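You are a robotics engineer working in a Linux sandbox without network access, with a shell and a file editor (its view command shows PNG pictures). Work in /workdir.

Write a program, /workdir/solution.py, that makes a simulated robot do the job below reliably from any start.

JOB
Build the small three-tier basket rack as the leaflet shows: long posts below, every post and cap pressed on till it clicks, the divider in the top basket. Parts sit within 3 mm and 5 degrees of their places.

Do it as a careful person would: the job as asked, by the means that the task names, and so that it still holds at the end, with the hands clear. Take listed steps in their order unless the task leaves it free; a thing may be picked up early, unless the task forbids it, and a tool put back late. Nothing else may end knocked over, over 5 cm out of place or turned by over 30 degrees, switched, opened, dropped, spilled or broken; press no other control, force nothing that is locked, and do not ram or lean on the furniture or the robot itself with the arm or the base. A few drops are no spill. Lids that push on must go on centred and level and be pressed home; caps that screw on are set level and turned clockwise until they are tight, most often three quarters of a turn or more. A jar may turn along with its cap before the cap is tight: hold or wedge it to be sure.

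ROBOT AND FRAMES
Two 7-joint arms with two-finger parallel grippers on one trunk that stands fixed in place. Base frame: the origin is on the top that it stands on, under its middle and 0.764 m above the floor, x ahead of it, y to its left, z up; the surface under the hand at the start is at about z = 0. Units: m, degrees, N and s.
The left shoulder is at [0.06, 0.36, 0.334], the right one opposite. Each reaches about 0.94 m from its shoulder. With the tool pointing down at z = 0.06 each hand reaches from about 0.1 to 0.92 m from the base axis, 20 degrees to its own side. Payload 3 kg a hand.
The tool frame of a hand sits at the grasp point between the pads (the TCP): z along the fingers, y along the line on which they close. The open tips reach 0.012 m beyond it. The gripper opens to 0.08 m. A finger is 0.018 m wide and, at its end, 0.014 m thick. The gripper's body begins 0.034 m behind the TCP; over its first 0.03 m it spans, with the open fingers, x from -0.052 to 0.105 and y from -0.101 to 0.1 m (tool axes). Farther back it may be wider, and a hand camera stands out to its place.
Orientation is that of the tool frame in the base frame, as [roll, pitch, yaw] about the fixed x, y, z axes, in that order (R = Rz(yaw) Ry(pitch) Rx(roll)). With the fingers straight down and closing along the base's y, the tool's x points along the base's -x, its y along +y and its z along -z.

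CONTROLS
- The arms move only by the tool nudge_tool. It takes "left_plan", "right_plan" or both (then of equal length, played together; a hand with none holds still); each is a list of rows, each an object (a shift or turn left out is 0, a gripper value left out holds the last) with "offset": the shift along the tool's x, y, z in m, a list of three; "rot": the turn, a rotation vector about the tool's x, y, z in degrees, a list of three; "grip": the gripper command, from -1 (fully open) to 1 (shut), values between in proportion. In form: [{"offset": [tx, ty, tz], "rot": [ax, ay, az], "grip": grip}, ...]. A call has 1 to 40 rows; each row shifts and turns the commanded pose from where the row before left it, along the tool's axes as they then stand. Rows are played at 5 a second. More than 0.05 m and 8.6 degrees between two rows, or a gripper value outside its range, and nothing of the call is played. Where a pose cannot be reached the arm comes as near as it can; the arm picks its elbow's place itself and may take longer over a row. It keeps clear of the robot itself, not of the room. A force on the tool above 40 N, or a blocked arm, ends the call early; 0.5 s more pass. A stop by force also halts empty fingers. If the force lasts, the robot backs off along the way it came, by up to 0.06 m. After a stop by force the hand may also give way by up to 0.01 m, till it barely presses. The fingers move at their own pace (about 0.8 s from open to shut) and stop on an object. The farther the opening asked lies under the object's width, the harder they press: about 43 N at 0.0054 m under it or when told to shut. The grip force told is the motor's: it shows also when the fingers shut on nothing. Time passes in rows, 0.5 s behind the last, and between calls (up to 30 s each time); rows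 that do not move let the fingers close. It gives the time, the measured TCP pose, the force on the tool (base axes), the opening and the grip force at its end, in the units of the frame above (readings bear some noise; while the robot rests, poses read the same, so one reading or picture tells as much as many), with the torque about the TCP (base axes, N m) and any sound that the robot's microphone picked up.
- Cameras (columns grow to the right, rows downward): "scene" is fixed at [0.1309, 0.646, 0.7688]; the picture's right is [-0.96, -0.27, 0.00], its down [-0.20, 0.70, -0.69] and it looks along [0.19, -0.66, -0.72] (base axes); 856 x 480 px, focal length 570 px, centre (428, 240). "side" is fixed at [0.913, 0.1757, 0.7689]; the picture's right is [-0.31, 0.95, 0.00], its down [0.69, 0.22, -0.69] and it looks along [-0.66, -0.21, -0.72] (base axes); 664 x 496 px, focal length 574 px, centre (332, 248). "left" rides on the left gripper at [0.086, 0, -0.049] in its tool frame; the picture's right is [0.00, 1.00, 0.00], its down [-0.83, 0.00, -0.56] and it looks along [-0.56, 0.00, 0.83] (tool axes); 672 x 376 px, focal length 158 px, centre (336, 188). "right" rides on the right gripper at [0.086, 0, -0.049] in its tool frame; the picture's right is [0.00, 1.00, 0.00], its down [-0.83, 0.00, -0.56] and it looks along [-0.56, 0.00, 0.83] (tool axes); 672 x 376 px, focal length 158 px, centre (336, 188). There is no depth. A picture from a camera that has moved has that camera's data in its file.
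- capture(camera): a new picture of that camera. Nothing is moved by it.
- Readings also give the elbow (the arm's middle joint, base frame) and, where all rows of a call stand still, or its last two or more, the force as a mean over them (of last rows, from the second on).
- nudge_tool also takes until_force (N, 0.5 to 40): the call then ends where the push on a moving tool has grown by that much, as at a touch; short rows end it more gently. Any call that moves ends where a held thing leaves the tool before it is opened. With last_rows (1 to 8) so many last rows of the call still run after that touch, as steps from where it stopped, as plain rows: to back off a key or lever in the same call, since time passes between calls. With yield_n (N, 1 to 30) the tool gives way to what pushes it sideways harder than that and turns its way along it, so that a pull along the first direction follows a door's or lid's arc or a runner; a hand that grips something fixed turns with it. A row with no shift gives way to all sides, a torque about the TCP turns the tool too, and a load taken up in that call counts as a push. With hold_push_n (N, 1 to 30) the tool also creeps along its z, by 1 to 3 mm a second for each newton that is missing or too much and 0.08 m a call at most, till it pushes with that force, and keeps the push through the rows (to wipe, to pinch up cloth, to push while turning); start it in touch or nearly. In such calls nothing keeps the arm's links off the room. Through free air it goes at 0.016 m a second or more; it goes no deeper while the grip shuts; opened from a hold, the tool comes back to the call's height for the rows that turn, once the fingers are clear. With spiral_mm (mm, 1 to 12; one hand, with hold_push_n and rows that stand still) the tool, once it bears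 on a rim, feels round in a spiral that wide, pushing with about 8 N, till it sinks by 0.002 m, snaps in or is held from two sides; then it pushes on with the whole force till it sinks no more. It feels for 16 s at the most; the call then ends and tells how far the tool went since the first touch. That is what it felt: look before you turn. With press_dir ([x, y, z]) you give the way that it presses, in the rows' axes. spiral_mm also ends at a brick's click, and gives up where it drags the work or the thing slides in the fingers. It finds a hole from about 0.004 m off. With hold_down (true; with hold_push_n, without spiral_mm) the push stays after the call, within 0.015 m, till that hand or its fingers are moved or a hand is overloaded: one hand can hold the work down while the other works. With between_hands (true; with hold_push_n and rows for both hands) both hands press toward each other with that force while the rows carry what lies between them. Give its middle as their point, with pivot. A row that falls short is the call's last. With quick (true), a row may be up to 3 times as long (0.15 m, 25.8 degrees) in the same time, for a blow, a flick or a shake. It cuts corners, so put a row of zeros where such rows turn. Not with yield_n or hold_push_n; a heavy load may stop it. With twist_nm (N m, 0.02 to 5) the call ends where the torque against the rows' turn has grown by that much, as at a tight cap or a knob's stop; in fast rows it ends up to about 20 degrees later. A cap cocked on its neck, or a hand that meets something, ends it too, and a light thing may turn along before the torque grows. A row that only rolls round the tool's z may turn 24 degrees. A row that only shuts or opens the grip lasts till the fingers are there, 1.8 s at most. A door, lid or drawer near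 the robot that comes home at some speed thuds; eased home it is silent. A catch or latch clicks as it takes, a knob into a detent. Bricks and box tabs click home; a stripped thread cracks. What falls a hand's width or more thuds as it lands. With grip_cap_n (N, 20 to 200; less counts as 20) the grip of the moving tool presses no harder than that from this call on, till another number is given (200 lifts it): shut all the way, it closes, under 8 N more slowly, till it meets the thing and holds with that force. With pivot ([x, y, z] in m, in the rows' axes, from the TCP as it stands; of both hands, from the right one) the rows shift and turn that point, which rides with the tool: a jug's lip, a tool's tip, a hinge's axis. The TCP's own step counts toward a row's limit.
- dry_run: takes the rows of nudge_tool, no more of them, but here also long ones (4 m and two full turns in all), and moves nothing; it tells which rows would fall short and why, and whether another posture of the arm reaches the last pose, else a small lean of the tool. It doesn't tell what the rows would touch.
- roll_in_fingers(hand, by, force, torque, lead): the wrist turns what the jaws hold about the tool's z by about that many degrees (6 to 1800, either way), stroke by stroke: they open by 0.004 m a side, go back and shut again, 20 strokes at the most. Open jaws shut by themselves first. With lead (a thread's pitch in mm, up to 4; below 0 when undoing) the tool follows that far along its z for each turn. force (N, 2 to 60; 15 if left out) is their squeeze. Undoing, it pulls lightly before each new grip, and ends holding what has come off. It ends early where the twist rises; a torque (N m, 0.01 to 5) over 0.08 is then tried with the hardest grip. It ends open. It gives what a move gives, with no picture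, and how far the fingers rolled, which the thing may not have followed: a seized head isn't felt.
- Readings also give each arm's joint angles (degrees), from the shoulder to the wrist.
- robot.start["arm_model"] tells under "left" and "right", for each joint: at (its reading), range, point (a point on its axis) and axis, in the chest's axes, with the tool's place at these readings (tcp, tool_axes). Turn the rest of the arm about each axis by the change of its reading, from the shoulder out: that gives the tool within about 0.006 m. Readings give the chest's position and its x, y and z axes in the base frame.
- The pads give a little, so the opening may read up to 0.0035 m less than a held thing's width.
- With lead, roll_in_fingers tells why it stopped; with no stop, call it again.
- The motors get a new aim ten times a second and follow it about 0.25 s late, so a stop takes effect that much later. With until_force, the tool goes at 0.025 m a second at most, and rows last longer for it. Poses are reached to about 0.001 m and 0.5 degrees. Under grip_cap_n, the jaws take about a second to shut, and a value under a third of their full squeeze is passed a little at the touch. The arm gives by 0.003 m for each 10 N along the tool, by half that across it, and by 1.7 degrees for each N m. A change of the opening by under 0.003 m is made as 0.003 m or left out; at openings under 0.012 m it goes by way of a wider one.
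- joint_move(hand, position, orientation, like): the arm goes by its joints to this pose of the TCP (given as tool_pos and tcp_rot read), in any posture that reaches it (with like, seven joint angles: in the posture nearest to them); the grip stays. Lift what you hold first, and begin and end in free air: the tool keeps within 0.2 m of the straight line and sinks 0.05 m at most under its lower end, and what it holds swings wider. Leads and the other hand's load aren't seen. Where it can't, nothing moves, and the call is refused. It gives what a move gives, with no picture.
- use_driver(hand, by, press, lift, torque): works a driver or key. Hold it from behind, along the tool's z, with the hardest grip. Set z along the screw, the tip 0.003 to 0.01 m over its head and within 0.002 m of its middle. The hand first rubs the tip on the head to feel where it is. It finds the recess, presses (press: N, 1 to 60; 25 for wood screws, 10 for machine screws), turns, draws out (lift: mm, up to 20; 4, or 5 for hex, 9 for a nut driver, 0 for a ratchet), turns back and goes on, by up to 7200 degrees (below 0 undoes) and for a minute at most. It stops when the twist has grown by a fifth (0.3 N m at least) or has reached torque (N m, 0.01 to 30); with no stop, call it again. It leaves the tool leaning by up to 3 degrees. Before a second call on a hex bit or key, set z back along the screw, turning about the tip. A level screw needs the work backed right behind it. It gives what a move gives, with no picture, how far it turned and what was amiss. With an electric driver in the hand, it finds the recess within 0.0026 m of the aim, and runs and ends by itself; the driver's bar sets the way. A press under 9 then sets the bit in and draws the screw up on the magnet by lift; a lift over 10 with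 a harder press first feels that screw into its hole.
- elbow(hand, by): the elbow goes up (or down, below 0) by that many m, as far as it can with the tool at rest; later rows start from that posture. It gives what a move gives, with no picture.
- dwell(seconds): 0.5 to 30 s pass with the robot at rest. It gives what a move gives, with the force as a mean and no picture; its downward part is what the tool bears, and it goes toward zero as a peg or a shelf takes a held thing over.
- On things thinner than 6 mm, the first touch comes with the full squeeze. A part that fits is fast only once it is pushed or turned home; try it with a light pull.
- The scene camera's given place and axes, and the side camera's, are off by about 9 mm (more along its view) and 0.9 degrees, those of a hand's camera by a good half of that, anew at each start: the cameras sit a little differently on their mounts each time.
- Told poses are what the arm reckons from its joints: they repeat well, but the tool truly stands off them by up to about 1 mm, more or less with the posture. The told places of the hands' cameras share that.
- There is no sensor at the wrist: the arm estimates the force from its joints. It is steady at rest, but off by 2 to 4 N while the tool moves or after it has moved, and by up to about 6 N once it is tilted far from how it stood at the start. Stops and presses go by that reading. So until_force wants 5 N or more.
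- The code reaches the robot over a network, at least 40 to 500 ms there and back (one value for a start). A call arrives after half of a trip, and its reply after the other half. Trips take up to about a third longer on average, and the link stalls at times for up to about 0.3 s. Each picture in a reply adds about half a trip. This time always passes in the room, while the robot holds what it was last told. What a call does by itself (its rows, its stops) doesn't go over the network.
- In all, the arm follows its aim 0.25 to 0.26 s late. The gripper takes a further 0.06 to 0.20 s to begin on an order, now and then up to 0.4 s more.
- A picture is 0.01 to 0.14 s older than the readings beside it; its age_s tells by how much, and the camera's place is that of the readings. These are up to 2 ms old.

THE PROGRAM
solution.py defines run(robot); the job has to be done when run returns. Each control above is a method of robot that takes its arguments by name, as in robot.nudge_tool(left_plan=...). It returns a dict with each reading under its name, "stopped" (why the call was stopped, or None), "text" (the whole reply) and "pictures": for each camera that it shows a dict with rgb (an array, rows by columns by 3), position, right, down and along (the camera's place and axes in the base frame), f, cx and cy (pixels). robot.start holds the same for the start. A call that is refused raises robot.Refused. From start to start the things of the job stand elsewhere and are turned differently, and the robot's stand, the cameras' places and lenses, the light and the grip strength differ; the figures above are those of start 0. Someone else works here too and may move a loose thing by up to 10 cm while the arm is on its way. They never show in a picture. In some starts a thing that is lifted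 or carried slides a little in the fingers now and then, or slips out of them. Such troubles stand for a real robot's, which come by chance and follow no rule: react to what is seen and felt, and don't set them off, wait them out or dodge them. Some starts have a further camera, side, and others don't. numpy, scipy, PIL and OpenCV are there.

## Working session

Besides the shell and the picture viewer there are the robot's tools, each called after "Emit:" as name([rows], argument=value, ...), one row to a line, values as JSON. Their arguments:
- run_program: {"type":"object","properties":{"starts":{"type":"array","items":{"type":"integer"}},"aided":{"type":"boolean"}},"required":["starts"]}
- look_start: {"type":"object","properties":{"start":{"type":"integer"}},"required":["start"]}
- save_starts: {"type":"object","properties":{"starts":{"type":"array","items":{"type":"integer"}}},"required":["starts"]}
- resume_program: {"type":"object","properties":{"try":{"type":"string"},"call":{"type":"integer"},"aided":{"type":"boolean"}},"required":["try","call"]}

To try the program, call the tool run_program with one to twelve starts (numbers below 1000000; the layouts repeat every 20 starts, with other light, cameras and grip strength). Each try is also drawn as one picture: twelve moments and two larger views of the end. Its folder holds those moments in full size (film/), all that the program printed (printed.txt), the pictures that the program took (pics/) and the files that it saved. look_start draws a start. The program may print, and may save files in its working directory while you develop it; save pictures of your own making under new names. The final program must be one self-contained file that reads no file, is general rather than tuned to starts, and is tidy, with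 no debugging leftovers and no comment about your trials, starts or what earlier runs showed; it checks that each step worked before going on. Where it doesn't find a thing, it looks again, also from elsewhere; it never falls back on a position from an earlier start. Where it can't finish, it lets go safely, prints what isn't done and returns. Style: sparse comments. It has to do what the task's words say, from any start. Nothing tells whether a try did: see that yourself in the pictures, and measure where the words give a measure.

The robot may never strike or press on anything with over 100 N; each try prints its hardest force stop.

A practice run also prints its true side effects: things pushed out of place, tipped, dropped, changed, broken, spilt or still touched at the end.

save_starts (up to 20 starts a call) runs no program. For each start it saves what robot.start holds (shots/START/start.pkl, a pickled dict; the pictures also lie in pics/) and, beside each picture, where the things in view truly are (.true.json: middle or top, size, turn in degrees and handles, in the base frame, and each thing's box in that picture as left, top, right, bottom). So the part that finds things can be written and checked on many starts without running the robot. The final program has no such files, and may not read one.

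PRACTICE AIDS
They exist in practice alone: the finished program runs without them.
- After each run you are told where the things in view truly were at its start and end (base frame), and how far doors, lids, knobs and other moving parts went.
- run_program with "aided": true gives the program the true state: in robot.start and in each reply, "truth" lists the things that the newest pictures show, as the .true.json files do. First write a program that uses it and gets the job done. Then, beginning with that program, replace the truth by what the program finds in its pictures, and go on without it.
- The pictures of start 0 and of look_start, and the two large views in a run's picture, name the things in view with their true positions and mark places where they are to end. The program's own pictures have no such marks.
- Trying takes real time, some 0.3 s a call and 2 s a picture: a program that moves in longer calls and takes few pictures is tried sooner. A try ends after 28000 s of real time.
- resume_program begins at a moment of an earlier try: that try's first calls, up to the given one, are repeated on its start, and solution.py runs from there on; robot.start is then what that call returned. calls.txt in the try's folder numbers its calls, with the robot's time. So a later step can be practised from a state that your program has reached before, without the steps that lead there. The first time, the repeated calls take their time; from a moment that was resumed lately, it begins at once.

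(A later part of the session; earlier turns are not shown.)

```bash
cd /workdir; cat src/a_model.py src/e_plan.py
```

```text
"""Builds the three-tier basket rack: posts, baskets, caps and divider, guided by the hand cameras."""
from collections import Counter, namedtuple
from itertools import product

import cv2
import numpy as np
from scipy import ndimage, optimize
from scipy.spatial import ConvexHull, cKDTree
from scipy.spatial.transform import Rotation

# Sizes of the parts (m). A basket's origin is the middle of its rim's top, x along its length;
# the others have theirs in the middle of their foot.
BOARD_Z = 0.009
RIM = (0.100, 0.068)
MOUTH = (0.0914, 0.0595, 0.0324)
CORNERS = [(x, y) for x in (-0.087, 0.087) for y in (-0.055, 0.055)]
BASKET_HEIGHT, FOOTED_HEIGHT, BOSS, FLOOR = 0.046, 0.051, 0.012, 0.0025
WALL_SLOPE, DIVIDER_HEIGHT = 11.0, 0.040
PEG, SPIGOT, PEG_RADIUS, CHAMFER = 0.012, 0.024, 0.0048, 0.0015
LENGTH = {'long post': 0.102, 'short post': 0.082, 'cap': 0.022, 'divider': 0.052}
RADIUS = {'long post': 0.008, 'short post': 0.008, 'cap': 0.0095}
ROUND = tuple(RADIUS)
KIT = {'footed basket': 1, 'basket': 2, 'long post': 4, 'short post': 4, 'cap': 4, 'divider': 1}
UP = np.array([0.0, 0.0, 1.0])


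class Trouble(Exception):
    """A step did not work out; the job looks again and goes on from what it finds."""


def turn(axis, degrees):
    return Rotation.from_euler(axis, degrees, degrees=True).as_matrix()


def pose(position=(0, 0, 0), rotation=np.eye(3)):
    T = np.eye(4)
    T[:3, :3], T[:3, 3] = rotation, position
    return T


def inverse(T):
    return np.linalg.inv(T)


def apply(T, points):
    return np.asarray(points) @ T[:3, :3].T + T[:3, 3]


def shifted(T, by):
    return pose(T[:3, 3] + by, T[:3, :3])


def raised(T, by):
    return shifted(T, UP * by)


def difference(A, B):
    """Shift and rotation vector (rad) that take B to A."""
    return np.r_[A[:3, 3] - B[:3, 3], Rotation.from_matrix(A[:3, :3] @ B[:3, :3].T).as_rotvec()]


def displaced(T, step):
    return pose(T[:3, 3] + step[:3], Rotation.from_rotvec(step[3:]).as_matrix() @ T[:3, :3])


def lean(T):
    return np.degrees(np.arccos(np.clip(T[2, 2], -1, 1)))


def heading(T):
    return np.degrees(np.arctan2(T[1, 0], T[0, 0]))


def unit(v):
    return v / (np.linalg.norm(v, axis=-1, keepdims=True) + 1e-12)


def pointing(yaw, pitch=0.0, roll=0.0):
    """Tool axes: fingers down, then leant about the closing line (pitch) and across it (roll)."""
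    return turn('z', yaw) @ turn('y', pitch) @ turn('x', roll) @ np.diag([-1.0, 1.0, -1.0])


def upright(tool, up=UP):
    """A frame at the tool with z along up and y along the closing line."""
    x = unit(np.cross(tool[:3, 1], up))
    return pose(tool[:3, 3], np.array([x, np.cross(up, x), up]).T)


class Solid:
    """A convex piece: its faces, and points along its edges with the two faces that meet there."""

    def __init__(self, vertices, spacing=0.002):
        vertices = np.asarray(vertices, float)
        hull = ConvexHull(vertices)
        self.vertices = vertices[hull.vertices]
        self.faces = hull.equations[np.unique(hull.equations.round(5), axis=0, return_index=True)[1]]
        self.centre = (vertices.min(0) + vertices.max(0)) / 2
        self.radius = np.linalg.norm(vertices - self.centre, axis=1).max()
        rows = []
        for i, (corners, others) in enumerate(zip(hull.simplices, hull.neighbors)):
            for k, j in enumerate(others):
                first, second = hull.equations[i, :3], hull.equations[j, :3]
                if j > i and first @ second < 0.9999:
                    a, b = vertices[np.delete(corners, k)]
                    rows += [np.r_[p, step, first, second] for p, step in along(a, b, spacing)]
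        self.edges = np.array(rows).reshape(-1, 4, 3)

    def entry(self, eye, rays):
        """How far along each ray it is entered (in ray lengths); inf for a miss."""
        out = np.full(len(rays), np.inf)
        near = np.linalg.norm(np.cross(unit(rays), self.centre - eye), axis=1) < self.radius
        if near.any():
            rate = rays[near] @ self.faces[:, :3].T
            t = -(self.faces[:, :3] @ eye + self.faces[:, 3]) / np.where(abs(rate) < 1e-12, 1e-12, rate)
            enter, leave = np.where(rate < 0, t, 0).max(1), np.where(rate >= 0, t, np.inf).min(1)
            out[near] = np.where(enter < leave, enter, np.inf)
        return out


def along(a, b, spacing):
    n = int(np.ceil(np.linalg.norm(b - a) / spacing))
    return [(a + (b - a) * (i + 0.5) / n, (b - a) / n) for i in range(n)]


def lathe(profile, x=0.0, y=0.0, sides=32):
    angles = np.arange(sides) * 2 * np.pi / sides
    return [(x + r * np.cos(a), y + r * np.sin(a), z) for r, z in profile for a in angles]


def octagon(a, b, cut, z):
    half = [(a, b - cut), (a - cut, b), (cut - a, b), (-a, b - cut)]
    return [(s * x, s * y, z) for s in (1, -1) for x, y in half]


def box(low, high):
    return [(x, y, z) for x in (low[0], high[0]) for y in (low[1], high[1]) for z in (low[2], high[2])]


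def pin(z, top, x=0.0, y=0.0):
    return Solid(lathe([(PEG_RADIUS, z), (PEG_RADIUS, top - 0.0015), (PEG_RADIUS - 0.0012, top)], x, y))


class Shape:
    def __init__(self, kind):
        self.pink = 'basket' in kind
        self.creases = np.zeros((0, 3, 3))
        if self.pink:
            rim = [(0.0101, 0.0), (0.0126, -0.002), (0.0126, -0.0072)]
            self.solids = [Solid([p for c in CORNERS for p in lathe(rim, *c)], 0.003),
                           Solid(octagon(0.0945, 0.0622, 0.0338, -0.002)
                                 + octagon(0.0857, 0.0537, 0.027, -0.0454), 0.004)]
            if kind == 'footed basket':
                self.solids += [pin(0, PEG, *c) for c in CORNERS]
            mouth = np.array(octagon(*MOUTH, 0.0))
            self.creases = np.array([(*e, UP) for a, b in zip(mouth, np.roll(mouth, -1, 0))
                                     for e in along(a, b, 0.003)[1:-1]])
            self.height = FOOTED_HEIGHT if kind == 'footed basket' else BASKET_HEIGHT
        elif kind == 'cap':
            dome = [(RADIUS[kind] * np.cos(a), 0.0140 + 0.008 * np.sin(a)) for a in np.radians([0, 20, 40, 60, 80])]
            self.solids = [Solid(lathe([(RADIUS[kind], 0)] + dome, sides=24))]
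        elif kind == 'divider':
            plate, tab = [(0.049, 0), (0.056, DIVIDER_HEIGHT)], [(0.017, DIVIDER_HEIGHT), (0.013, LENGTH[kind])]
            self.solids = [Solid([(s * x, y, z) for x, z in outline for s in (-1, 1) for y in (-0.0015, 0.0015)])
                           for outline in (plate, tab)]
        else:
            shoulder = LENGTH[kind] - SPIGOT
            self.solids = [Solid(lathe([(RADIUS[kind], 0), (RADIUS[kind], shoulder)])), pin(shoulder, LENGTH[kind])]
        self.vertices = np.vstack([s.vertices for s in self.solids])
        skin = np.vstack([s.edges[:, 0] for s in self.solids] + [self.creases[:, 0], self.vertices])
        self.skin = skin[np.unique((skin / 0.004).round(), axis=0, return_index=True)[1]]


SHAPES = {kind: Shape(kind) for kind in KIT}


class Part:
    def __init__(self, kind, T):
        self.kind, self.shape, self.T = kind, SHAPES[kind], T
        self.clicked, self.presses, self.cleared_at, self.sightings = False, 0, None, []

    @property
    def middle(self):
        return apply(self.T, (self.shape.vertices.min(0) + self.shape.vertices.max(0)) / 2)

    @property
    def fallen(self):
        return not self.shape.pink and lean(self.T) > (25 if self.kind in ROUND else 60)

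    @property
    def hulls(self):
        return [apply(self.T, solid.vertices) for solid in self.shape.solids]

    @property
    def span(self):
        z = apply(self.T, self.shape.vertices)[:, 2]
        return z.min(), z.max()

    def covers(self, points):
        """Whether the points lie over or under this basket."""
        return self.shape.pink & (abs(apply(inverse(self.T), points)[..., :2]) < RIM).all(-1)

    def contains(self, point):
        return self.shape.pink and self.shape.solids[1].entry(apply(inverse(self.T), point), UP[None])[0] == 0


HAND = [((-0.020, -0.101, -0.060), (0.020, 0.101, -0.034)), ((-0.033, -0.104, -0.130), (0.033, 0.104, -0.058)),
        ((-0.053, -0.018, -0.086), (-0.025, 0.018, -0.043)), ((0.064, -0.022, -0.105), (0.114, 0.022, -0.046)),
        ((0.025, -0.008, -0.102), (0.070, 0.008, -0.068)), ((-0.045, -0.090, -0.160), (0.045, 0.045, -0.100))]
HAND_CORNERS = np.vstack([box(*b) for b in HAND])
TIPS = np.array(box((-0.0095, 0, -0.007), (0.0095, 0, 0.012)))


def finger_boxes(opening):
    h = opening / 2
    one = [((-0.0095, h, -0.007), (0.0095, h + 0.0145, 0.012)), ((-0.010, h + 0.009, -0.015), (0.010, h + 0.021, -0.007)),
           ((-0.013, h + 0.011, -0.036), (0.013, h + 0.027, -0.015))]
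    return one + [((a[0], -b[1], a[2]), (b[0], -a[1], b[2])) for a, b in one]


OPENING = {'long post': 0.032, 'short post': 0.032, 'cap': 0.027, 'basket': 0.038, 'footed basket': 0.038, 'divider': 0.016}
PITCHES = (-25, -12, 0, 15, 30, 45)
EASY, TIGHT, LYING = 2.3, 3.0, 3.0
OVER_LOOSE = 0.125

Grasp = namedtuple('Grasp', 'T opening drawback')
Move = namedtuple('Move', 'cost grasp arm part spot slides', defaults=[None, False])


def places():
    """The leaflet's steps: each kind with its places, as seen from the footed basket."""
    steps, z = [], 0.0
    for post in ('long post', 'short post'):
        steps.append((post, [pose((*c, z)) for c in CORNERS]))
        z += LENGTH[post] - SPIGOT + BOSS
        steps.append(('basket', [pose((0, 0, z))]))
    steps.append(('cap', [pose((*c, z)) for c in CORNERS]))
    return steps + [('divider', [pose((0, 0, z - BASKET_HEIGHT + FLOOR), turn('z', 90))])]


def spins(kind):
    """The turns about its own axis that leave a part as it was."""
    return [pose(rotation=turn('z', yaw)) for yaw in range(0, 360, 10 if kind in ROUND else 180)]


def grasps(part, light=False):
    """Tool poses in the part's axes, each with its drawback. Light ones serve only to put it elsewhere."""
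    if part.fallen:
        return fallen_grasps(part, light) if part.kind in ROUND else edge_grasps(part)
    kind, pitches = part.kind, (0, -10, 10, -20, 20, -30, 30, -45, 45, -60, 60)
    if part.shape.pink:
        # The pads take a wall under the rim's lip; the middle of the long walls bears the divider's guides.
        walls = [(0, -0.025, 0.061), (0, 0.025, 0.061), (90, 0, 0.0933)]
        found = [(pose(rotation=turn('z', side)) @ pose((x, y, 0), turn('x', -WALL_SLOPE))
                  @ pose(UP * -(0.0163 + abs(pitch) / 6000), pointing(yaw, pitch)), abs(pitch) / 10 + side / 200)
                 for (side, x, y), yaw, pitch in product(walls, (0, 180), (0, 15, -8, 30))]
    elif kind == 'divider':
        found = [(pose((x, 0, 0.052 - abs(x) / 2.5), pointing(0, pitch)), abs(x) * 30 + abs(pitch) / 30)
                 for x in (0, -0.03, 0.03) for pitch in range(-40, 41, 5)]
    elif kind == 'cap':
        ways = product((0.0025, 0.006, 0.009), pitches[:7], (0, -12, 12)) if light else product([0.0025], pitches, [0])
        found = [(pose((0, 0, tips + overreach(pitch)), pointing(0, pitch, roll)),
                  abs(pitch) / 20 + abs(roll) / 8 + (tips - 0.0025) * 100) for tips, pitch, roll in ways]
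    else:
        found = [(pose((0, 0, LENGTH[kind] - 0.028), pointing(0, pitch)), abs(pitch) / 20) for pitch in pitches]
    return [Grasp(T, OPENING[kind], drawback) for T, drawback in found]


def stations(part):
    """Points on the axis of a post's or cap's thick part."""
    heights = (0.010, 0.015) if part.kind == 'cap' else np.linspace(0.01, LENGTH[part.kind] - SPIGOT - 0.003, 4)
    return apply(part.T, np.outer(heights, UP))


def fallen_grasps(part, light):
    """Grasps from above on a post or cap that lies; the best let it be stood up, or passed to the other hand."""
    radius, ahead = RADIUS[part.kind], np.degrees(np.arctan2(part.T[1, 2], part.T[0, 2]))
    skews = range(0, 180, 15) if part.kind == 'cap' else (0, -20, 20, -40, 40, -55, 55)
    depths, found = [(0.0015, 0), (radius - 0.0025, 0), (radius - 0.0025, -9), (radius - 0.0025, 9)], []
    for station, (tips, roll), skew, side, pitch in product(stations(part), depths, skews, (0, 180), PITCHES):
        z = max(station[2] - radius, part.span[0]) + tips + overreach(pitch)
        T = inverse(part.T) @ pose((*station[:2], z), pointing(ahead + skew + side, pitch, roll))
        skin, held = apply(inverse(T), part.shape.skin), held_as(part.kind, T)
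        tilt, square = lean(rest(part.kind, held)), abs(T[2, 1]) < (0.3 if part.kind == 'cap' else 0.65)
        stands, passes = square and tilt < 45, square and top_is_free(part.kind, held)
        sets = square and held[2, 2] < 0.3 and apply(held, TIPS)[:, 2].min() > 0.0012
        if (light or sets or stands or passes) and gap_to_boxes(skin, HAND) > 0.002:
            half = abs(skin[abs(skin[:, 0]) < 0.011, 1]).max()
            drawback = abs(T[2, 1]) + (tips - 0.0015) * 100 + abs(roll) / 30
            if stands:
                drawback += tilt / 50
            elif passes:
                drawback += 0.7 + 0.7 * (held[2, 0] > 0 and held[2, 2] < 0.15)
            else:
                drawback += LYING + tilt / 50 + 0.6 * held[2, 2] + 5 * held[2, 3] + 0.4 * (held[2, 0] < 0) + (not sets)
            found.append(Grasp(T, np.ceil(half / 0.002 + 2.2) * 0.004, drawback))
    return found


def edge_grasps(divider):
    """Pinches on the top and bottom edges of a divider that lies flat."""
    face = pose(UP * DIVIDER_HEIGHT / 2, turn('x', -90 * np.sign(divider.T[2, 1])))
    return [Grasp(face @ pose((x, 0, overreach(pitch) - 0.0002), pointing(yaw, pitch)), DIVIDER_HEIGHT + 0.012, abs(pitch) / 6)
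            for x, yaw, pitch in product((-0.039, 0.039), (0, 180), (0, -8, 8))]


def top_is_free(kind, grasp):
    """Whether a post or the divider so held leaves room for the other hand."""
    if kind == 'divider':
        return abs(grasp[2, 1]) > 0.9
    return 'post' in kind and grasp[2, 3] < LENGTH[kind] - 0.066 and grasp[2, 2] > (-0.05 if grasp[2, 0] > 0 else -0.27)


def touches(part, offset):
    """Ways to set the shut fingertips flat on a post or cap."""
    crests = [(*(p + offset)[:2], part.span[1] + 0.012) for p in stations(part)]
    return [Grasp(inverse(part.T) @ pose(crest, pointing(yaw)), 0.0, 20 * np.linalg.norm((crest - part.middle)[:2]))
            for crest, yaw in product(crests, range(0, 360, 15))]


def overreach(pitch):
    """How far the fingers of a leaning tool reach below its middle."""
    return 0.012 * np.cos(np.radians(pitch)) + 0.009 * abs(np.sin(np.radians(pitch)))


def rest(kind, grasp):
    """How a part so held is turned when it is put down: as nearly upright as the hand allows, or else lying."""
    if kind not in ROUND:
        return np.eye(4)
    # A cap that is let go a little tilted rights itself, and it can rest on any part of its dome.
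    tilts = np.array([0, 10, 20, 30, *range(90, 181, 10)] if kind == 'cap' else [0, 90])
    axis = grasp[:3, 0 if abs(grasp[2, 1]) > 0.75 else 1] * (1, 1, 0)
    turns = Rotation.from_rotvec(np.outer(np.c_[tilts, -tilts], unit(axis)), degrees=True).as_matrix()
< truncated lines 333-515 >
...de it.
        outward = unit((poses[:, :3, 3] - self.rack[0].middle) * (1, 1, 0))
        lens = unit(poses[:, :3, :3] @ CAMERA[:3, 3] * (1, 1, 0))
        cost, i = room.easiest(arm, poses, OPENING[kind], 0.2 * (1 - (lens * outward).sum(1)), spare)
        return (cost, *choices[i])

    def mounting_move(self, parts, last_arm=None):
        """The easiest way to bring one of these parts to an open place of the present step."""
        kind, slots = self.to_do[0]
        targets, moves = [self.rack[0].T @ T for T in slots], []
        for part in [p for p in parts if p.kind == kind]:
            room, choices = self.room(part), sorted(grasps(part), key=lambda g: g.drawback)
            for arm, choice in product(self.arms, choices):
                # What stands close to the rack only gets harder to reach, so it goes first.
                bias = 0.4 * (arm is not last_arm) + 8 * np.linalg.norm((part.middle - self.rack[0].middle)[:2])
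                bias -= 2 * (kind == 'basket' and lean(part.T) > 3)
                if bias + choice.drawback < min([m.cost for m in moves], default=np.inf):
                    move = self.take(room, arm, part, [choice])
                    if bias + move.cost < min([m.cost for m in moves], default=np.inf):
                        more = self.put(room, arm, kind, targets, held_as(kind, move.grasp.T))[0]
                        moves.append(move._replace(cost=bias + move.cost + more))
        return min((m for m in moves if np.isfinite(m.cost)), key=lambda m: m.cost, default=None)

    def touch(self, arm, part, more=()):
        """The easiest way to set shut fingertips on a post or cap of the rack: (strain, tool pose)."""
        top, leans = apply(part.T, (0, 0, LENGTH[part.kind])), (0, -10, 10, -20, 20)
        poses = np.array([pose(top - 0.012 * R[:, 2], R) for R in
                          (pointing(*angles) for angles in product(range(0, 360, 20), leans, leans))])
        outward = unit((top - self.rack[0].middle) * (1, 1, 0))
        drawback = (np.arccos(np.minimum(-poses[:, 2, 2], 1)) / 0.3) ** 2 + 0.6 * (1 - poses[:, :3, 0] @ outward)
        cost, i = self.room(part, more=more).easiest(arm, poses, 0.0, drawback)
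        return cost, poses[i]

    def touch_both(self, pair):
        """The easiest way to have a hand on each of two parts: (arm, part, tool pose) for each."""
        ways = []
        for (first, second), (one, other) in product((self.arms, self.arms[::-1]), (pair, pair[::-1])):
            if (one.middle[1] - other.middle[1]) * first.side > -0.03:
                cost, A = self.touch(first, one)
                more, B = self.touch(second, other, [first.skin(A)])
                ways.append((cost + more, [(first, one, A), (second, other, B)]))
        cost, way = min(ways, key=lambda w: w[0])
        return way if np.isfinite(cost) else None

    def horizon(self, kind):
        """In how many steps a part that is put down has to be taken again, and whether a light grasp will do then."""
        steps = [k for k, _ in self.to_do].index(kind)
        # There is most free board for the caps, and the rack is still low, just before the short posts go on.
        return (steps - 2, True) if kind == 'cap' and steps > 2 else (steps, False)

    def strays(self):
        """The loose posts and caps that lie, or are in a basket."""
        return [part for part in self.loose if part.kind in ROUND
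                and (part.fallen or any(p.covers(part.middle) for p in self.parts))]

    def rescuing_move(self, part):
        """The most direct way to get a part to stand in the open, or onto the rack."""
        room = self.room(part)
        if not room.roofs(part) and (part.kind != 'divider' or part.fallen):
            moves = self.takes(room, part, [g for g in grasps(part) if g.drawback < LYING])
            move = self.with_spot(moves) or self.mounting_move([part])
            if move or moves:
                return move
            moves = self.takes(room, part, grasps(part, light=True))
            if moves:
                return self.with_spot(moves)
        return self.shifting_move(part) or (self.rolling_move(room, part) if part.kind in ROUND else None)

    def takes(self, room, part, choices):
        """The easiest of these grasps for each arm and each sense of its lean."""
        moves = [self.take(room, arm, part, [g for g in choices if (g.T[2, 0] > 0) == sense])
                 for arm, sense in product(self.arms, (True, False))]
        return sorted((m for m in moves if np.isfinite(m.cost)), key=lambda m: m.cost)

    def with_spot(self, moves):
        """The first of the moves for which there is a place to put the part."""
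        for move in moves:
            part, grasp = move.part, move.grasp.T
            spot = part.T if top_is_free(part.kind, held_as(part.kind, grasp)) else self.free_spot(move.arm, part, grasp)[1]
            if spot is not None:
                return move._replace(spot=spot)
        return None

    def meeting(self, giver, part, grasp):
        """The tool pose at which a part so held is best offered to the other hand."""
        low, best = self.clearance() + 0.06, (np.inf, None)
        spots = product((0.33, 0.40), np.array([0, 0.08, 0.2]) * giver.side, np.arange(low, 0.42, 0.05))
        leans = [(pitch, 0) for pitch in range(-90, 91, 15)] + [(0, -90), (0, 90)]
        tools = np.array([pose(spot, pointing(yaw, *angles)) for spot, yaw, angles in product(spots, range(0, 360, 15), leans)])
        tools = tools[(tools @ inverse(grasp))[:, 2, 2] > 0.69]
        costs = self.room(part).strain(giver, tools, giver.opening + 0.025, spare=0.015)
        costs += 1 + tools[:, 2, 2] + tools[:, 1, 2] * giver.side + tools[:, 2, 3]
        for i in np.argsort(costs)[:20]:
            if costs[i] < best[0]:
                more = self.taking_over(giver, tools[i], part, tools[i] @ inverse(grasp)).cost
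                best = min(best, (costs[i] + more, tools[i]), key=lambda b: b[0])
        if best[1] is None:
            raise Trouble('the hands cannot meet')
        return best[1]

    def taking_over(self, giver, tool, part, T):
        """The other hand's easiest grasp on a part that is offered at that pose."""
        taker = self.arms[giver is self.arms[0]]
        choices = [g._replace(T=spin @ g.T) for g in grasps(Part(part.kind, np.eye(4))) for spin in spins(part.kind)]
        choices = [g for g in choices if abs((T @ g.T)[2, 1]) < 0.1 and g.T[2, 2] < -0.85]
        if not choices:
            return Move(np.inf, None, taker, part)
        poses = np.array([T @ g.T for g in choices])
        cost, i = self.room(part, more=[giver.skin(tool)]).easiest(
            taker, poses, choices[0].opening, 1 + poses[:, 2, 2] + [g.drawback for g in choices], 0.004)
        return Move(cost, choices[i], taker, part)

    def slides(self, group):
        """The shifts by which a basket, with all that is on it, can slide along the board."""
        others = Room(self.board, [p for p in self.parts if p not in group], self.holders)
        skin, found = np.vstack([apply(p.T, p.shape.skin) for p in group]), []
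        foot = apply(group[0].T, octagon(0.0857, 0.0537, 0.027, 0))

        def gaps(shift):
            return np.array([others.tree.query(skin + shift, distance_upper_bound=0.02)[0].min(),
                             self.board.margin(foot + shift).min(), self.board.headroom(skin + shift)[1].min()])

        least = np.minimum(gaps(0.0) - 0.0005, (0.005, 0.0, 0.015))
        for way in [turn('z', yaw)[:, 0] for yaw in range(0, 360, 20)]:
            for n in range(1, 19):
                if (gaps(way * 0.005 * n) < least).any():
                    break
                found += [way * 0.005 * n] * (n % 3 == 0 and n > 3)
        return found

    def shifting_move(self, part):
        """A move that slides a loose basket or the rack away, to let a hand get at the part."""
        choices, ways = grasps(part, light=True), []

        def cost(without, moved=()):
            room = Room(self.board, [p for p in self.parts if p not in without and p is not part] + list(moved), self.holders)
            return self.reach(room, part, choices).cost + 10 * np.sqrt(room.roofs(part))

        enough = cost([]) - 1
        for group in [[p] for p in self.loose if p.shape.pink and p is not part] + [self.rack]:
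            if cost(group) < enough and not any(p.contains(q.middle) for p in group for q in self.loose if q is not p):
                away = unit(group[0].middle - part.middle)
                for shift in sorted(self.slides(group), key=lambda s: 0.4 * np.linalg.norm(s) - min(s @ away, 0.05))[:10]:
                    after = cost(group, [Part(p.kind, shifted(p.T, shift)) for p in group])
                    if after < enough:
                        ways.append((after + 20 * np.linalg.norm(shift), group, shift))
        moves = (self.dragging_move(group, shift) for _, group, shift in sorted(ways, key=lambda w: w[0]))
        return next(filter(None, moves), None)

    def dragging_move(self, group, shift):
        """A move that slides the group by its top basket, or else by a post or cap that is fast on that."""
        basket = [p for p in group if p.shape.pink][-1]
        fast = [p for p in group if p.clicked and p.span[1] > basket.span[1] + 0.015]
        for handle in [basket] + sorted(fast, key=lambda p: -p.middle @ shift):
            moved = [Part(p.kind, shifted(p.T, shift)) for p in group if p is not handle]
            after = Room(self.board, [p for p in self.parts if p not in group] + moved, self.holders)
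            choices = [g._replace(T=spin @ g.T) for g in grasps(handle) for spin in spins(handle.kind)]
            move = self.sliding_move(self.room(handle), after, handle, choices, shift)
            if move:
                return move
        return None

    def rolling_move(self, room, part):
        """A move that rolls a post or cap under the fingertips, towards the middle of what it lies on."""
        way = next((p.middle for p in self.parts if p.contains(part.middle)), self.board.T[:3, 3]) - part.middle
        axis = unit(part.T[:3, 2] * (1, 1, 0)) * (80 < lean(part.T) < 100)
        shift = 0.024 * unit((way - axis * (axis @ way)) * (1, 1, 0))
        return self.sliding_move(room, room, part, touches(part, -shift / 4), shift)

    def sliding_move(self, room, after, part, choices, shift):
        """The easiest of these holds that has room both before and after the shift."""
        poses, opening, moves = np.array([part.T @ g.T for g in choices]), choices[0].opening, []
        for arm in self.arms:
            extra = after.strain(arm, pose(shift) @ poses, opening) + [g.drawback for g in choices]
            cost, i = room.easiest(arm, poses, opening, extra)
            moves.append(Move(cost, choices[i], arm, part, shifted(part.T, shift), slides=True))
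        return min((m for m in moves if np.isfinite(m.cost)), key=lambda m: m.cost, default=None)

    def clearing_move(self):
        """A move that takes a cap away from where the growing rack would shut it in."""
        ways, last = [], len(self.to_do) - 2
        for cap in [p for p in self.loose if p.kind == 'cap' and not p.fallen and last > 0 and p.cleared_at != last]:
            steps, light = self.horizon('cap')
            in_the_end = self.reach(self.room(cap, last), cap, grasps(cap)).cost
            if in_the_end > EASY:
                move = self.reach(self.room(cap), cap, grasps(cap, light=True))
                later = self.reach(self.room(cap, steps), cap, grasps(cap, light)).cost if light else in_the_end
                if np.isfinite(move.cost) and (not light or later > max(move.cost + 0.7, TIGHT)):
                    ways.append((move, later))
        for move, later in sorted(ways, key=lambda w: w[0].cost):
            more, spot = self.free_spot(move.arm, move.part, move.grasp.T)
            move.part.cleared_at = last
            if more + 0.3 < later:
                return move._replace(spot=spot)
        return None

    def free_spot(self, arm, part, grasp):
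        """Where on the board a part can be put now and be taken again when its turn comes: (strain, pose)."""
        held, best = held_as(part.kind, grasp), (np.inf, None)
        turned = rest(part.kind, held)
        steps, light = self.horizon(part.kind) if lean(turned) < 45 else (0, False)
        now, later = self.room(part), self.room(part, steps)
        choices = grasps(settled(part, turned), light or lean(turned) > 95)
        easiest = min(g.drawback for g in choices)
        choices = [g for g in choices if g.drawback < easiest + 1.2]
        cells = GRID[::10, ::10].reshape(-1, 3) + UP * BOARD_Z
        free = (self.board.margin(cells) > 0.018) & (cKDTree(now.points[:, :2]).query(cells[:, :2])[0] > 0.026)
        cells = cells[free & ~np.any([p.covers(cells) for p in self.parts if p is not part], axis=0)]
        away = np.minimum(np.linalg.norm(cells - self.rack[0].middle, axis=1), 0.27)
        inside = np.minimum(self.board.margin(cells), 0.045)
        for rank, cell in enumerate(cells[np.argsort(np.linalg.norm(cells - part.middle, axis=1) - 6 * (away + inside))]):
            spots = self.fitting(now, part, cell, turned[:3, :3])
            cost, i = now.easiest(arm, [T @ held for T in spots], OPENING[part.kind]) if spots else (np.inf, 0)
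            if cost < best[0]:
                again = self.reach(later, settled(part, spots[i]), choices).cost - easiest
                cost = max(cost, again + 2 * (again > EASY and not light))
                best = min(best, (cost, spots[i]), key=lambda b: b[0])
            if best[0] < 1.3 + rank / 80:
                break
        return best

    def fitting(self, room, part, cell, turned):
        """The poses over that spot of the board at which the part, so turned, stays clear of everything."""
        turned = turn('z', -np.degrees(np.arctan2(turned[1, 2], turned[0, 2]))) @ turned
        corners = part.shape.vertices @ turned.T
        half, middle = np.ptp(corners, axis=0) / 2, (corners.min(0) + corners.max(0)) / 2
        near = room.points[np.linalg.norm((room.points - cell)[:, :2], axis=1) < np.linalg.norm(half) + 0.02]
        frames = [pose(cell, turn('z', yaw)) for yaw in range(0, 360, 10)]
        return [F @ pose(UP * half[2] - middle, turned) for F in frames
                if self.board.margin(apply(F, box(-half, half))).min() > 0.004
                and gap_to_boxes(apply(inverse(F), near) * (1, 1, 0), [(-half, half)]) > 0.012]

    def attach(self, part, place):
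        """Counts a part to the rack."""
        slots = self.to_do[0][1]
        slots.pop(np.argmin([apart(part.kind, place, T) for T in slots]))
        part.T = self.rack[0].T @ place
        self.loose.remove(part)
        self.rack.append(part)

    def detach(self, part):
        self.to_do[0][1].append(inverse(self.rack[0].T) @ part.T)
        self.rack.remove(part)
```

```bash
cd /workdir; sed -n 108,305p src/e_plan.py
```

```text
    """How a part so held is turned when it is put down: as nearly upright as the hand allows, or else lying."""
    if kind not in ROUND:
        return np.eye(4)
    # A cap that is let go a little tilted rights itself, and it can rest on any part of its dome.
    tilts = np.array([0, 10, 20, 30, *range(90, 181, 10)] if kind == 'cap' else [0, 90])
    axis = grasp[:3, 0 if abs(grasp[2, 1]) > 0.75 else 1] * (1, 1, 0)
    turns = Rotation.from_rotvec(np.outer(np.c_[tilts, -tilts], unit(axis)), degrees=True).as_matrix()
    ups = turns[:, 2].T
    tips, hand, own = ((points @ ups).min(0) for points in (apply(grasp, TIPS), apply(grasp, HAND_CORNERS), SHAPES[kind].vertices))
    room = np.minimum.reduce([tips - own - 0.001, hand - own - 0.004, -0.4 - grasp[:3, 2] @ ups])
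    return pose(rotation=turns[np.minimum(room, 0).argmax()])


def settled(part, T):
    """The part as it will rest when it is let go at that pose."""
    return Part(part.kind, pose((*T[:2, 3], BOARD_Z)) if part.kind in ROUND and lean(T) < 45 else T)


def centred(kind, hold, grasp):
    """Where the shutting jaws bring a part that lies so in the tool's axes."""
    if kind in ROUND:
        axis = hold[:3, 2]
        touched = hold[:3, 3] - axis * (axis @ (hold[:3, 3] - UP * 0.004))
        swing = Rotation.align_vectors([axis * ((0, 1, 0) if kind == 'cap' and abs(axis[1]) > 0.75 else (1, 0, 1))], [axis])[0]
    else:
        touched, swing = (hold @ grasp)[:3, 3], Rotation.align_vectors([(0, 1, 0)], [(hold @ grasp)[:3, 1]])[0]
    return pose(touched * (1, 0, 1), swing.as_matrix()) @ pose(-touched) @ hold


def held_as(kind, grasp):
    return inverse(centred(kind, inverse(grasp), grasp))


def gap_to_boxes(points, boxes):
    low, high = np.array(boxes).transpose(1, 0, 2)[:, :, None]
    outside = np.maximum(np.maximum(low - points, points - high), 0)
    return np.sqrt((outside ** 2).sum(2).min(initial=1.0))


def pinch(gap, least, ample):
    """0 with ample room, 1 with the least that will do, inf with less."""
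    return np.where(gap < least, np.inf, np.clip((ample - gap) / (ample - least), 0, 1) ** 2)


def column(y):
    """Points round an arm's foot and shoulder, as far out as the other hand has to stay."""
    foot = lathe([(0.09, z) for z in np.arange(0.01, 0.24, 0.02)], sides=40)
    shoulder = np.array(lathe([(0.1, z) for z in np.arange(0.25, 0.46, 0.02)], sides=48)) * (1, 1.4, 1)
    return np.vstack([foot, shoulder]) + (0.06, y, 0)


COLUMNS = np.vstack([column(0.36), column(-0.36)])


class Room:
    """What an arm has to keep clear of: the parts, the board, what stands round it, and poses that have failed."""

    def __init__(self, board, parts, more=(), shunned=()):
        self.board, self.shunned = board, shunned
        points = np.vstack([apply(p.T, p.shape.skin) for p in parts] + [board.top[:1], *more])
        self.tree, self.points = cKDTree(points), np.vstack([points, COLUMNS[COLUMNS[:, 0] > 0.06]])

    def roofs(self, part):
        """What share of the part meets something if it is lifted straight up."""
        lifted = apply(part.T, part.shape.skin) + np.arange(0.016, 0.2, 0.004)[:, None, None] * UP
        return (self.tree.query(lifted, distance_upper_bound=0.003)[0] < 0.003).any(0).mean()

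    def swing_strain(self, part, poses):
        """Inf for the tool poses whose shutting jaws would swing a lying post into or under something."""
        if not (part.fallen and 'post' in part.kind):
            return 0.0
        foot, axis = part.T[:3, 3], part.T[:3, 2]
        swings = -poses[:, :3, 1] * (poses[:, :3, 1] @ axis)[:, None]
        heights = np.linspace(0, LENGTH[part.kind], 14)
        levers = heights - ((poses[:, :3, 3] - foot) @ axis)[:, None]
        swept = [foot + np.outer(heights, axis) + levers[..., None] * swings[:, None] * done + UP * lift
                 for done, lift in [(0.6, 0), *product([1.2], np.arange(0, 0.08, 0.01))]]
        gaps = self.tree.query(swept, distance_upper_bound=0.02)[0].min((0, 2)) - RADIUS[part.kind]
        return np.where((np.linalg.norm(swings, axis=1) > 0.2) & (gaps < 0.003), np.inf, 0.0)

    def wrist_gap(self, balls):
        gaps = self.tree.query(balls, distance_upper_bound=0.12)[0]
        return np.minimum(gaps, self.board.headroom(balls)[1]).min(1) - 0.054

    def arm_strain(self, arm, poses, spare=0.0, seed=None):
        q, joints, axes, room = arm.solve(poses, seed)
        gap = self.wrist_gap(arm.balls(joints, axes)) - 2 * spare
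        # A wrist close over the shoulder, or an upper arm twisted far, has the arm swing wildly.
        wrist = joints[:, 4]
        stance = pinch(np.linalg.norm((wrist - joints[:, 0])[:, :2], axis=1), 0.09, 0.14) + pinch(-abs(q[:, 2]), -75, -40)
        # The robot keeps the wrist well away from its trunk and its other shoulder.
        stance += pinch(wrist[:, 0] + np.maximum(arm.side * wrist[:, 1] - 0.08, 0), 0.17, 0.21)
        return pinch(room, 4, 30) + 2 * pinch(gap, 0.008, 0.045) + stance + ((q[:, 6] - arm.range[6].mean()) / 250) ** 2

    def hand_strain(self, poses, opening, load=None, spare=0.0):
        pieces = [(finger_boxes(opening), 0.001, 0.012), (HAND, 0.003, 0.02)] + ([([load], 0.0, 0.01)] if load else [])
        cost = np.zeros(len(poses))
        for boxes, least, ample in pieces:
            corners = np.vstack([box(*b) for b in boxes]) @ poses[:, :3, :3].transpose(0, 2, 1) + poses[:, None, :3, 3]
            height, around = self.board.headroom(corners)
            cost += pinch(height.min(1) - spare, least, 2 * least + 1e-4) + pinch(around.min(1) - spare, least, ample)
        for i in np.flatnonzero(np.isfinite(cost)):
            local = apply(inverse(poses[i]), self.points)
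            for boxes, least, ample in pieces:
                low, high = np.min(boxes, (0, 1)) - ample - spare, np.max(boxes, (0, 1)) + ample + spare
                near = local[((local > low) & (local < high)).all(1)]
                cost[i] += pinch(gap_to_boxes(near, boxes) - spare, least, ample)
        return cost

    def strain(self, arm, poses, opening, load=None, spare=0.0):
        """How tight each tool pose is, for room and for reach; inf where it will not do."""
        poses = np.asarray(poses)
        cost = self.hand_strain(poses, opening, load, spare)
        open_ = np.isfinite(cost)
        if open_.any():
            cost[open_] += self.arm_strain(arm, poses[open_], spare)
        return cost

    def easiest(self, arm, poses, opening, extra=0.0, spare=0.0):
        """The easiest of the poses that the tool can come straight down to: (strain, index)."""
        poses = np.asarray(poses)
        extra = np.zeros(len(poses)) + extra
        for T in self.shunned:
            near = np.linalg.norm(poses[:, :3, 3] - T[:3, 3], axis=1) < 0.02
            extra += 1.5 * (near & ((poses[:, :3, :3] * T[:3, :3]).sum((1, 2)) > 2.75))
        cost, checked = self.strain(arm, poses, opening, spare=spare) + extra, set()
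        while np.isfinite(cost.min()) and cost.argmin() not in checked:
            i = cost.argmin()
            shaft = [raised(poses[i], h) for h in np.arange(0, max(0.28 - poses[i][2, 3], 0.05), 0.02)]
            cost[i] = self.strain(arm, shaft, opening, spare=spare).max() + extra[i]
            checked.add(i)
        return cost.min(), cost.argmin()


class World:
    """What is known of the parts, and the moves that this allows."""

    def __init__(self, arms):
        self.arms, self.board = arms, None
        self.rack, self.loose, self.to_do, self.shunned, self.holders = [], [], places(), [], []

    @property
    def parts(self):
        return self.rack + self.loose

    def missing(self):
        return list((Counter(KIT) - Counter(p.kind for p in self.parts)).elements())

    def group(self, part):
        return self.rack if part in self.rack else [part]

    def note_holders(self):
        """The posts and the divider come on little holders, which stay on the board."""
        for part in self.loose:
            if 'post' in part.kind or part.kind == 'divider':
                skin = part.shape.skin
                self.holders.append(apply(part.T, skin[skin[:, 2] < 0.004]) + UP * 0.006)

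    def clearance(self):
        """The height above which nothing can be that has been moved or has fallen."""
        return max(p.span[1] for p in self.rack) + 0.1 if self.rack and 'basket' in self.missing() else OVER_LOOSE

    def room(self, without=None, steps=0, more=()):
        """The room as it is, or as it will be so many steps on."""
        built = [Part(kind, self.rack[0].T @ T) for kind, Ts in self.to_do[:steps] for T in Ts if kind != 'cap']
        kinds = [kind for kind, _ in self.to_do]
        gone = set(kinds[:steps]) - set(kinds[steps:])
        parts = [p for p in self.parts if p is not without and p.kind not in gone]
        return Room(self.board, built + parts, [*more, *self.holders], self.shunned)

    @staticmethod
    def take(room, arm, part, choices):
        """The easiest of these grasps, in any spin."""
        turns, moves = [np.eye(4)] if part.fallen else spins(part.kind), [Move(np.inf, None, arm, part)]
        for opening in sorted({g.opening for g in choices}):
            turned = [g._replace(T=spin @ g.T) for g in choices if g.opening == opening for spin in turns]
            poses = np.array([part.T @ g.T for g in turned])
            cost, i = room.easiest(arm, poses, opening, np.array([g.drawback for g in turned]) + room.swing_strain(part, poses))
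            moves.append(Move(cost, turned[i], arm, part))
        return min(moves, key=lambda m: m.cost)

    def reach(self, room, part, choices):
        """The easiest of these grasps, for either arm."""
        return min((self.take(room, arm, part, choices) for arm in self.arms), key=lambda m: m.cost)

    def put(self, room, arm, kind, targets, grasp, spare=0.0):
        """The easiest way to bring a part so held to one of the targets: (strain, target's index, spin)."""
        choices = list(product(range(len(targets)), spins(kind)))
        poses = np.array([targets[k] @ spin @ grasp for k, spin in choices])
        # The camera sees most of the rack from outside it.
        outward = unit((poses[:, :3, 3] - self.rack[0].middle) * (1, 1, 0))
        lens = unit(poses[:, :3, :3] @ CAMERA[:3, 3] * (1, 1, 0))
        cost, i = room.easiest(arm, poses, OPENING[kind], 0.2 * (1 - (lens * outward).sum(1)), spare)
        return (cost, *choices[i])

    def mounting_move(self, parts, last_arm=None):
        """The easiest way to bring one of these parts to an open place of the present step."""
        kind, slots = self.to_do[0]
```

```bash
cd /workdir; cat src/d_arm.py
```

```text
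class Arm:
    def __init__(self, link, name):
        self.link, self.name = link, name
        self.side = 1 if name == 'left' else -1
        self.camera = Camera()
        start = link.reply
        model = start['arm_model'][name]
        chest = pose(start['chest position'], np.array(start['chest axes']).T)
        self.zero, self.range = np.array(model['at']), np.array(model['range'])
        # The robot stops short of a straight elbow.
        self.range[3, 0] = 24
        self.points, self.axes = apply(chest, model['point']), unit(np.array(model['axis']) @ chest[:3, :3].T)
        self.tip = chest @ pose(model['tcp'], np.array(model['tool_axes']).T)
        self.bias = np.zeros(3)
        self.aim = self.T

    def reading(self, key):
        return self.link.reply[f'{self.name}_{key}']

    @property
    def T(self):
        return pose(self.bias + self.reading('tool_pos'), turn('xyz', self.reading('tcp_rot')))

    @property
    def joints(self):
        return np.array(self.reading('joint angles'))

    @property
    def opening(self):
        return self.reading('gripper_width')

    @property
    def push(self):
        return self.reading('ft_force')[2]

    def forward(self, q):
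        """Joint points, joint axes and tool poses for many postures at once."""
        R, p = np.tile(np.eye(3), (len(q), 1, 1)), np.zeros((len(q), 3))
        points, axes = [], []
        for point, axis, angle in zip(self.points, self.axes, np.radians(q - self.zero).T):
            points.append(R @ point + p)
            axes.append(R @ axis)
            R = R @ Rotation.from_rotvec(angle[:, None] * axis).as_matrix()
            p = points[-1] - R @ point
        return np.stack(points, 1), np.stack(axes, 1), R @ self.tip[:3, 3] + p, R @ self.tip[:3, :3]

    def solve(self, poses, seed=None):
        """Elbow-up postures for many tool poses, the joints' points and axes, and the room (degrees) to the stops."""
        poses = np.asarray(poses)
        q = np.tile([0.0, -10.0, 0.0, 135.0, 0.0, 55.0, 0.0], (len(poses), 1))
        outward = poses[:, :3, 3] - 0.2 * poses[:, :3, 2] - self.points[0]
        bearing = np.degrees(np.arctan2(outward[:, 1], outward[:, 0]))
        q[:, 0], q[:, 2] = -self.side * 0.75 * bearing, -self.side * 0.25 * bearing
        yaw = np.degrees(np.arctan2(-poses[:, 0, 1], poses[:, 1, 1]))
        middle = self.range[6].mean()
        q[:, 6] = (self.side * (yaw - bearing) - middle + 180) % 360 - 180 + middle
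        if seed is not None:
            q[:] = seed
        for _ in range(12):
            points, axes, p, R = self.forward(q)
            error = np.c_[poses[:, :3, 3] - p,
                          0.3 * Rotation.from_matrix(poses[:, :3, :3] @ R.transpose(0, 2, 1)).as_rotvec()]
            J = np.concatenate([np.cross(axes, p[:, None] - points), 0.3 * axes], 2)
            step = J @ np.linalg.solve(J.transpose(0, 2, 1) @ J + 1e-4 * np.eye(6), error[..., None])
            q += np.clip(np.degrees(step[..., 0]), -20, 20)
        room = np.minimum(q - self.range[:, 0], self.range[:, 1] - q).min(1)
        return q, points, axes, np.where(np.linalg.norm(error, axis=1) < 0.002, room, -90.0)

    def balls(self, joints, axes):
        """The middles of balls that cover the wrist and the forearm, whose end juts out to the inner side."""
        wrist, back, inward = joints[:, 4], joints[:, 3] - joints[:, 4], -self.side * axes[:, 5]
        heel = joints[:, 6] + axes[:, 6] * ((wrist - joints[:, 6]) * axes[:, 6]).sum(1, keepdims=True)
        forearm = [(0, 0), (0, 0.04), (0, 0.08), (0.18, 0.065), (0.18, 0.02), (0.36, 0.035), (0.55, 0), (0.75, 0), (1, 0)]
        return np.stack([wrist + back * s + inward * d for s, d in forearm]
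                        + [(wrist + heel) / 2, heel, (heel + joints[:, 6]) / 2, joints[:, 6]], 1)

    def skin(self, T):
        """Points on the hand, the wrist and the forearm, with the tool at T."""
        ball = np.array(lathe([(0.06 * np.cos(a), 0.06 * np.sin(a)) for a in np.linspace(-1.3, 1.3, 7)], sides=14))
        hand = np.vstack([Solid(box(*b), 0.01).edges[:, 0] for b in HAND + finger_boxes(self.opening)])
        return np.vstack([apply(T, hand)] + [ball + middle for middle in self.balls(*self.solve([T])[1:3])[0]])

    def between(self, A, B):
        """Tool poses from A to B, turning about the vertical the way that the wrist allows."""
        twist = Rotation.from_matrix(B[:3, :3] @ A[:3, :3].T).as_quat()
        yaw = (np.degrees(2 * np.arctan2(twist[2], twist[3])) + 180) % 360 - 180
        if abs(yaw) > 20:
            q = self.solve([A, B])[0]
            wanted = self.side * (q[1] - q[0]) @ np.array([-1, 0, -1, 0, 0, 0, 1])
            yaw += 360 * round((wanted - yaw) / 360)
        rest = Rotation.from_matrix(turn('z', -yaw) @ B[:3, :3] @ A[:3, :3].T).as_rotvec()
        shift = B[:3, 3] - A[:3, 3]
        n = int(max(np.linalg.norm(shift) / 0.035, (abs(yaw) + np.degrees(np.linalg.norm(rest))) / 8)) + 1
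        return [pose(A[:3, 3] + shift * s, turn('z', yaw * s) @ Rotation.from_rotvec(rest * s).as_matrix() @ A[:3, :3])
                for s in np.arange(1, n + 1) / n]

    def rows(self, poses):
        rows = []
        for A, B in zip([self.aim] + poses, poses):
            step = inverse(A) @ B
            rows.append({'offset': step[:3, 3].tolist(),
                         'rot': Rotation.from_matrix(step[:3, :3]).as_rotvec(degrees=True).tolist()})
        return rows

    def play(self, poses, opening=None, **options):
        """Runs through the poses; False where the arm was stopped."""
        start = self.aim
        for i in range(0, len(poses), 40):
            rows = self.rows(poses[i:i + 40])
            if opening is not None:
                rows[0]['grip'] = float(np.clip(1 - opening / 0.04, -1, 1))
            reply = self.link.call('nudge_tool', **{f'{self.name}_plan': rows}, **options)
            self.aim = poses[i:i + 40][-1]
            if 'leant on' in reply['text'] and poses[-1][2, 3] <= start[2, 3]:
                self.aim = self.T
                raise Trouble(f'the {self.name} arm touched something')
            if reply['stopped']:
                self.aim = self.T
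                return False
        return True

    def line(self, goal, step=0.035, **options):
        error = difference(goal, self.aim)
        n = int(max(np.linalg.norm(error[:3]) / step, np.degrees(np.linalg.norm(error[3:])) / 8)) + 1
        return self.play([displaced(self.aim, error * s) for s in np.arange(1, n + 1) / n], **options)

    def move(self, goal, **options):
        """Moves straight through free air, and goes back if it cannot get there."""
        start = self.T
        for _ in range(2):
            if not self.play(self.between(self.aim, goal) + [goal], **options):
                raise Trouble(f'{self.name} arm: {self.link.reply["stopped"]}')
            error = difference(goal, self.T)
            miss = max(np.linalg.norm(error[:3]), 0.15 * np.linalg.norm(error[3:]))
            if miss > 0.003:
                self.aim = self.T
            if miss < 0.003 or miss < 0.015 and self.line(goal):
                return
            self.take_posture(self.solve([self.T])[0][0])
        self.play(self.between(self.aim, start))
        self.aim = self.T
        raise Trouble(f'the {self.name} arm falls short')

    def cross(self, goal, **options):
        """A long move, in stages; the elbow wanders on the way and is brought back after each."""
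        poses = self.between(self.aim, goal)
        changes = abs(np.diff(self.solve([self.aim] + poses)[0][:, :6], axis=0)).max(1)
        effort = np.cumsum(np.clip(changes / 40, 1 / 14, 0.5))
        for end in np.linspace(0, effort[-1], int(effort[-1]) + 2)[1:]:
            self.move(poses[np.searchsorted(effort, end)], **options)
            self.take_posture(self.solve([self.T])[0][0])

    def take_posture(self, joints):
        """Swings the elbow to where the plans expect it, if the robot finds a way there."""
        if abs(joints - self.joints).max() > 8:
            try:
                reply = self.link.call('joint_move', hand=self.name, position=list(self.reading('tool_pos')),
                                       orientation=list(self.reading('tcp_rot')), like=list(map(float, joints)))
            except self.link.robot.Refused:
                return
            self.aim = self.T
            if reply['stopped']:
                raise Trouble(f'{self.name} arm: {reply["stopped"]}')

    def settle(self, goal, within):
        """Steers to the goal, making up for the joints' friction."""
        free = self.push
        for gain in (1.0, 1.0, 0.8, 0.6, 0.8, 0.6, 0.8):
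            error = difference(goal, self.T)
            if np.linalg.norm(error * (1, 1, 0.4, 0.05, 0.05, 0.05)) < within:
                break
            if not self.line(displaced(self.aim, error * gain), step=0.015) or self.push > free + 8:
                raise Trouble(f'the {self.name} hand met something')

    def sink(self, depth, force, step=0.004):
        """Goes straight down till it meets that force; False if it does."""
        return self.line(raised(self.aim, -depth), step=step, until_force=force)

    def descend(self, z):
        """Goes straight down to that height; False if something is in the way, felt twice."""
        return self.sink(self.aim[2, 3] - z, 9) or self.sink(self.aim[2, 3] - z, 6, step=0.002)

    def rise(self, height, step=0.012):
        goal = raised(self.aim, height)
        if not any(self.line(goal, step=step) for _ in range(3)):
            raise Trouble(f'the {self.name} hand is caught')

    def ease(self):
        """Takes the push off without leaving the spot."""
        self.line(displaced(self.aim, difference(self.T, self.aim) * 0.9), step=0.02)

    def press(self, most, travel):
        """Pushes straight down, harder and harder, till there is a click; False if none comes."""
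        start, clicks = self.T, self.link.clicks
        while self.link.clicks == clicks and self.push < most and self.T[2, 3] > start[2, 3] - travel:
            # The arm gives sideways under load, which would tip the rack.
            steady = displaced(self.aim, difference(start, self.T) * (1, 1, 0, 1, 1, 1))
            if not self.line(raised(steady, -0.0014 if self.push < most - 8 else -0.0008)):
                break
        return self.link.clicks > clicks

    def grip(self, opening, most=200):
        return self.play([self.aim], opening, grip_cap_n=most)

    def look(self):
        """Takes a picture, and from then on reckons the tool's place as the camera does."""
        view = View(self.link.robot.capture(camera=self.name)['pictures'][self.name], self.camera, self.opening)
        change = view.tool[:3, 3] - self.T[:3, 3]
        self.bias, self.aim = self.bias + change, shifted(self.aim, change)
        return view


class Link:
    """The robot, its latest readings, and the clicks it has heard."""

    def __init__(self, robot):
        self.robot, self.reply, self.clicks = robot, robot.start, 0

    def call(self, control, **arguments):
        self.reply = getattr(self.robot, control)(**arguments)
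        self.clicks += any(line.startswith('heard') and ('snap' in line or 'click' in line)
                           for line in self.reply['text'].splitlines())
        return self.reply
```

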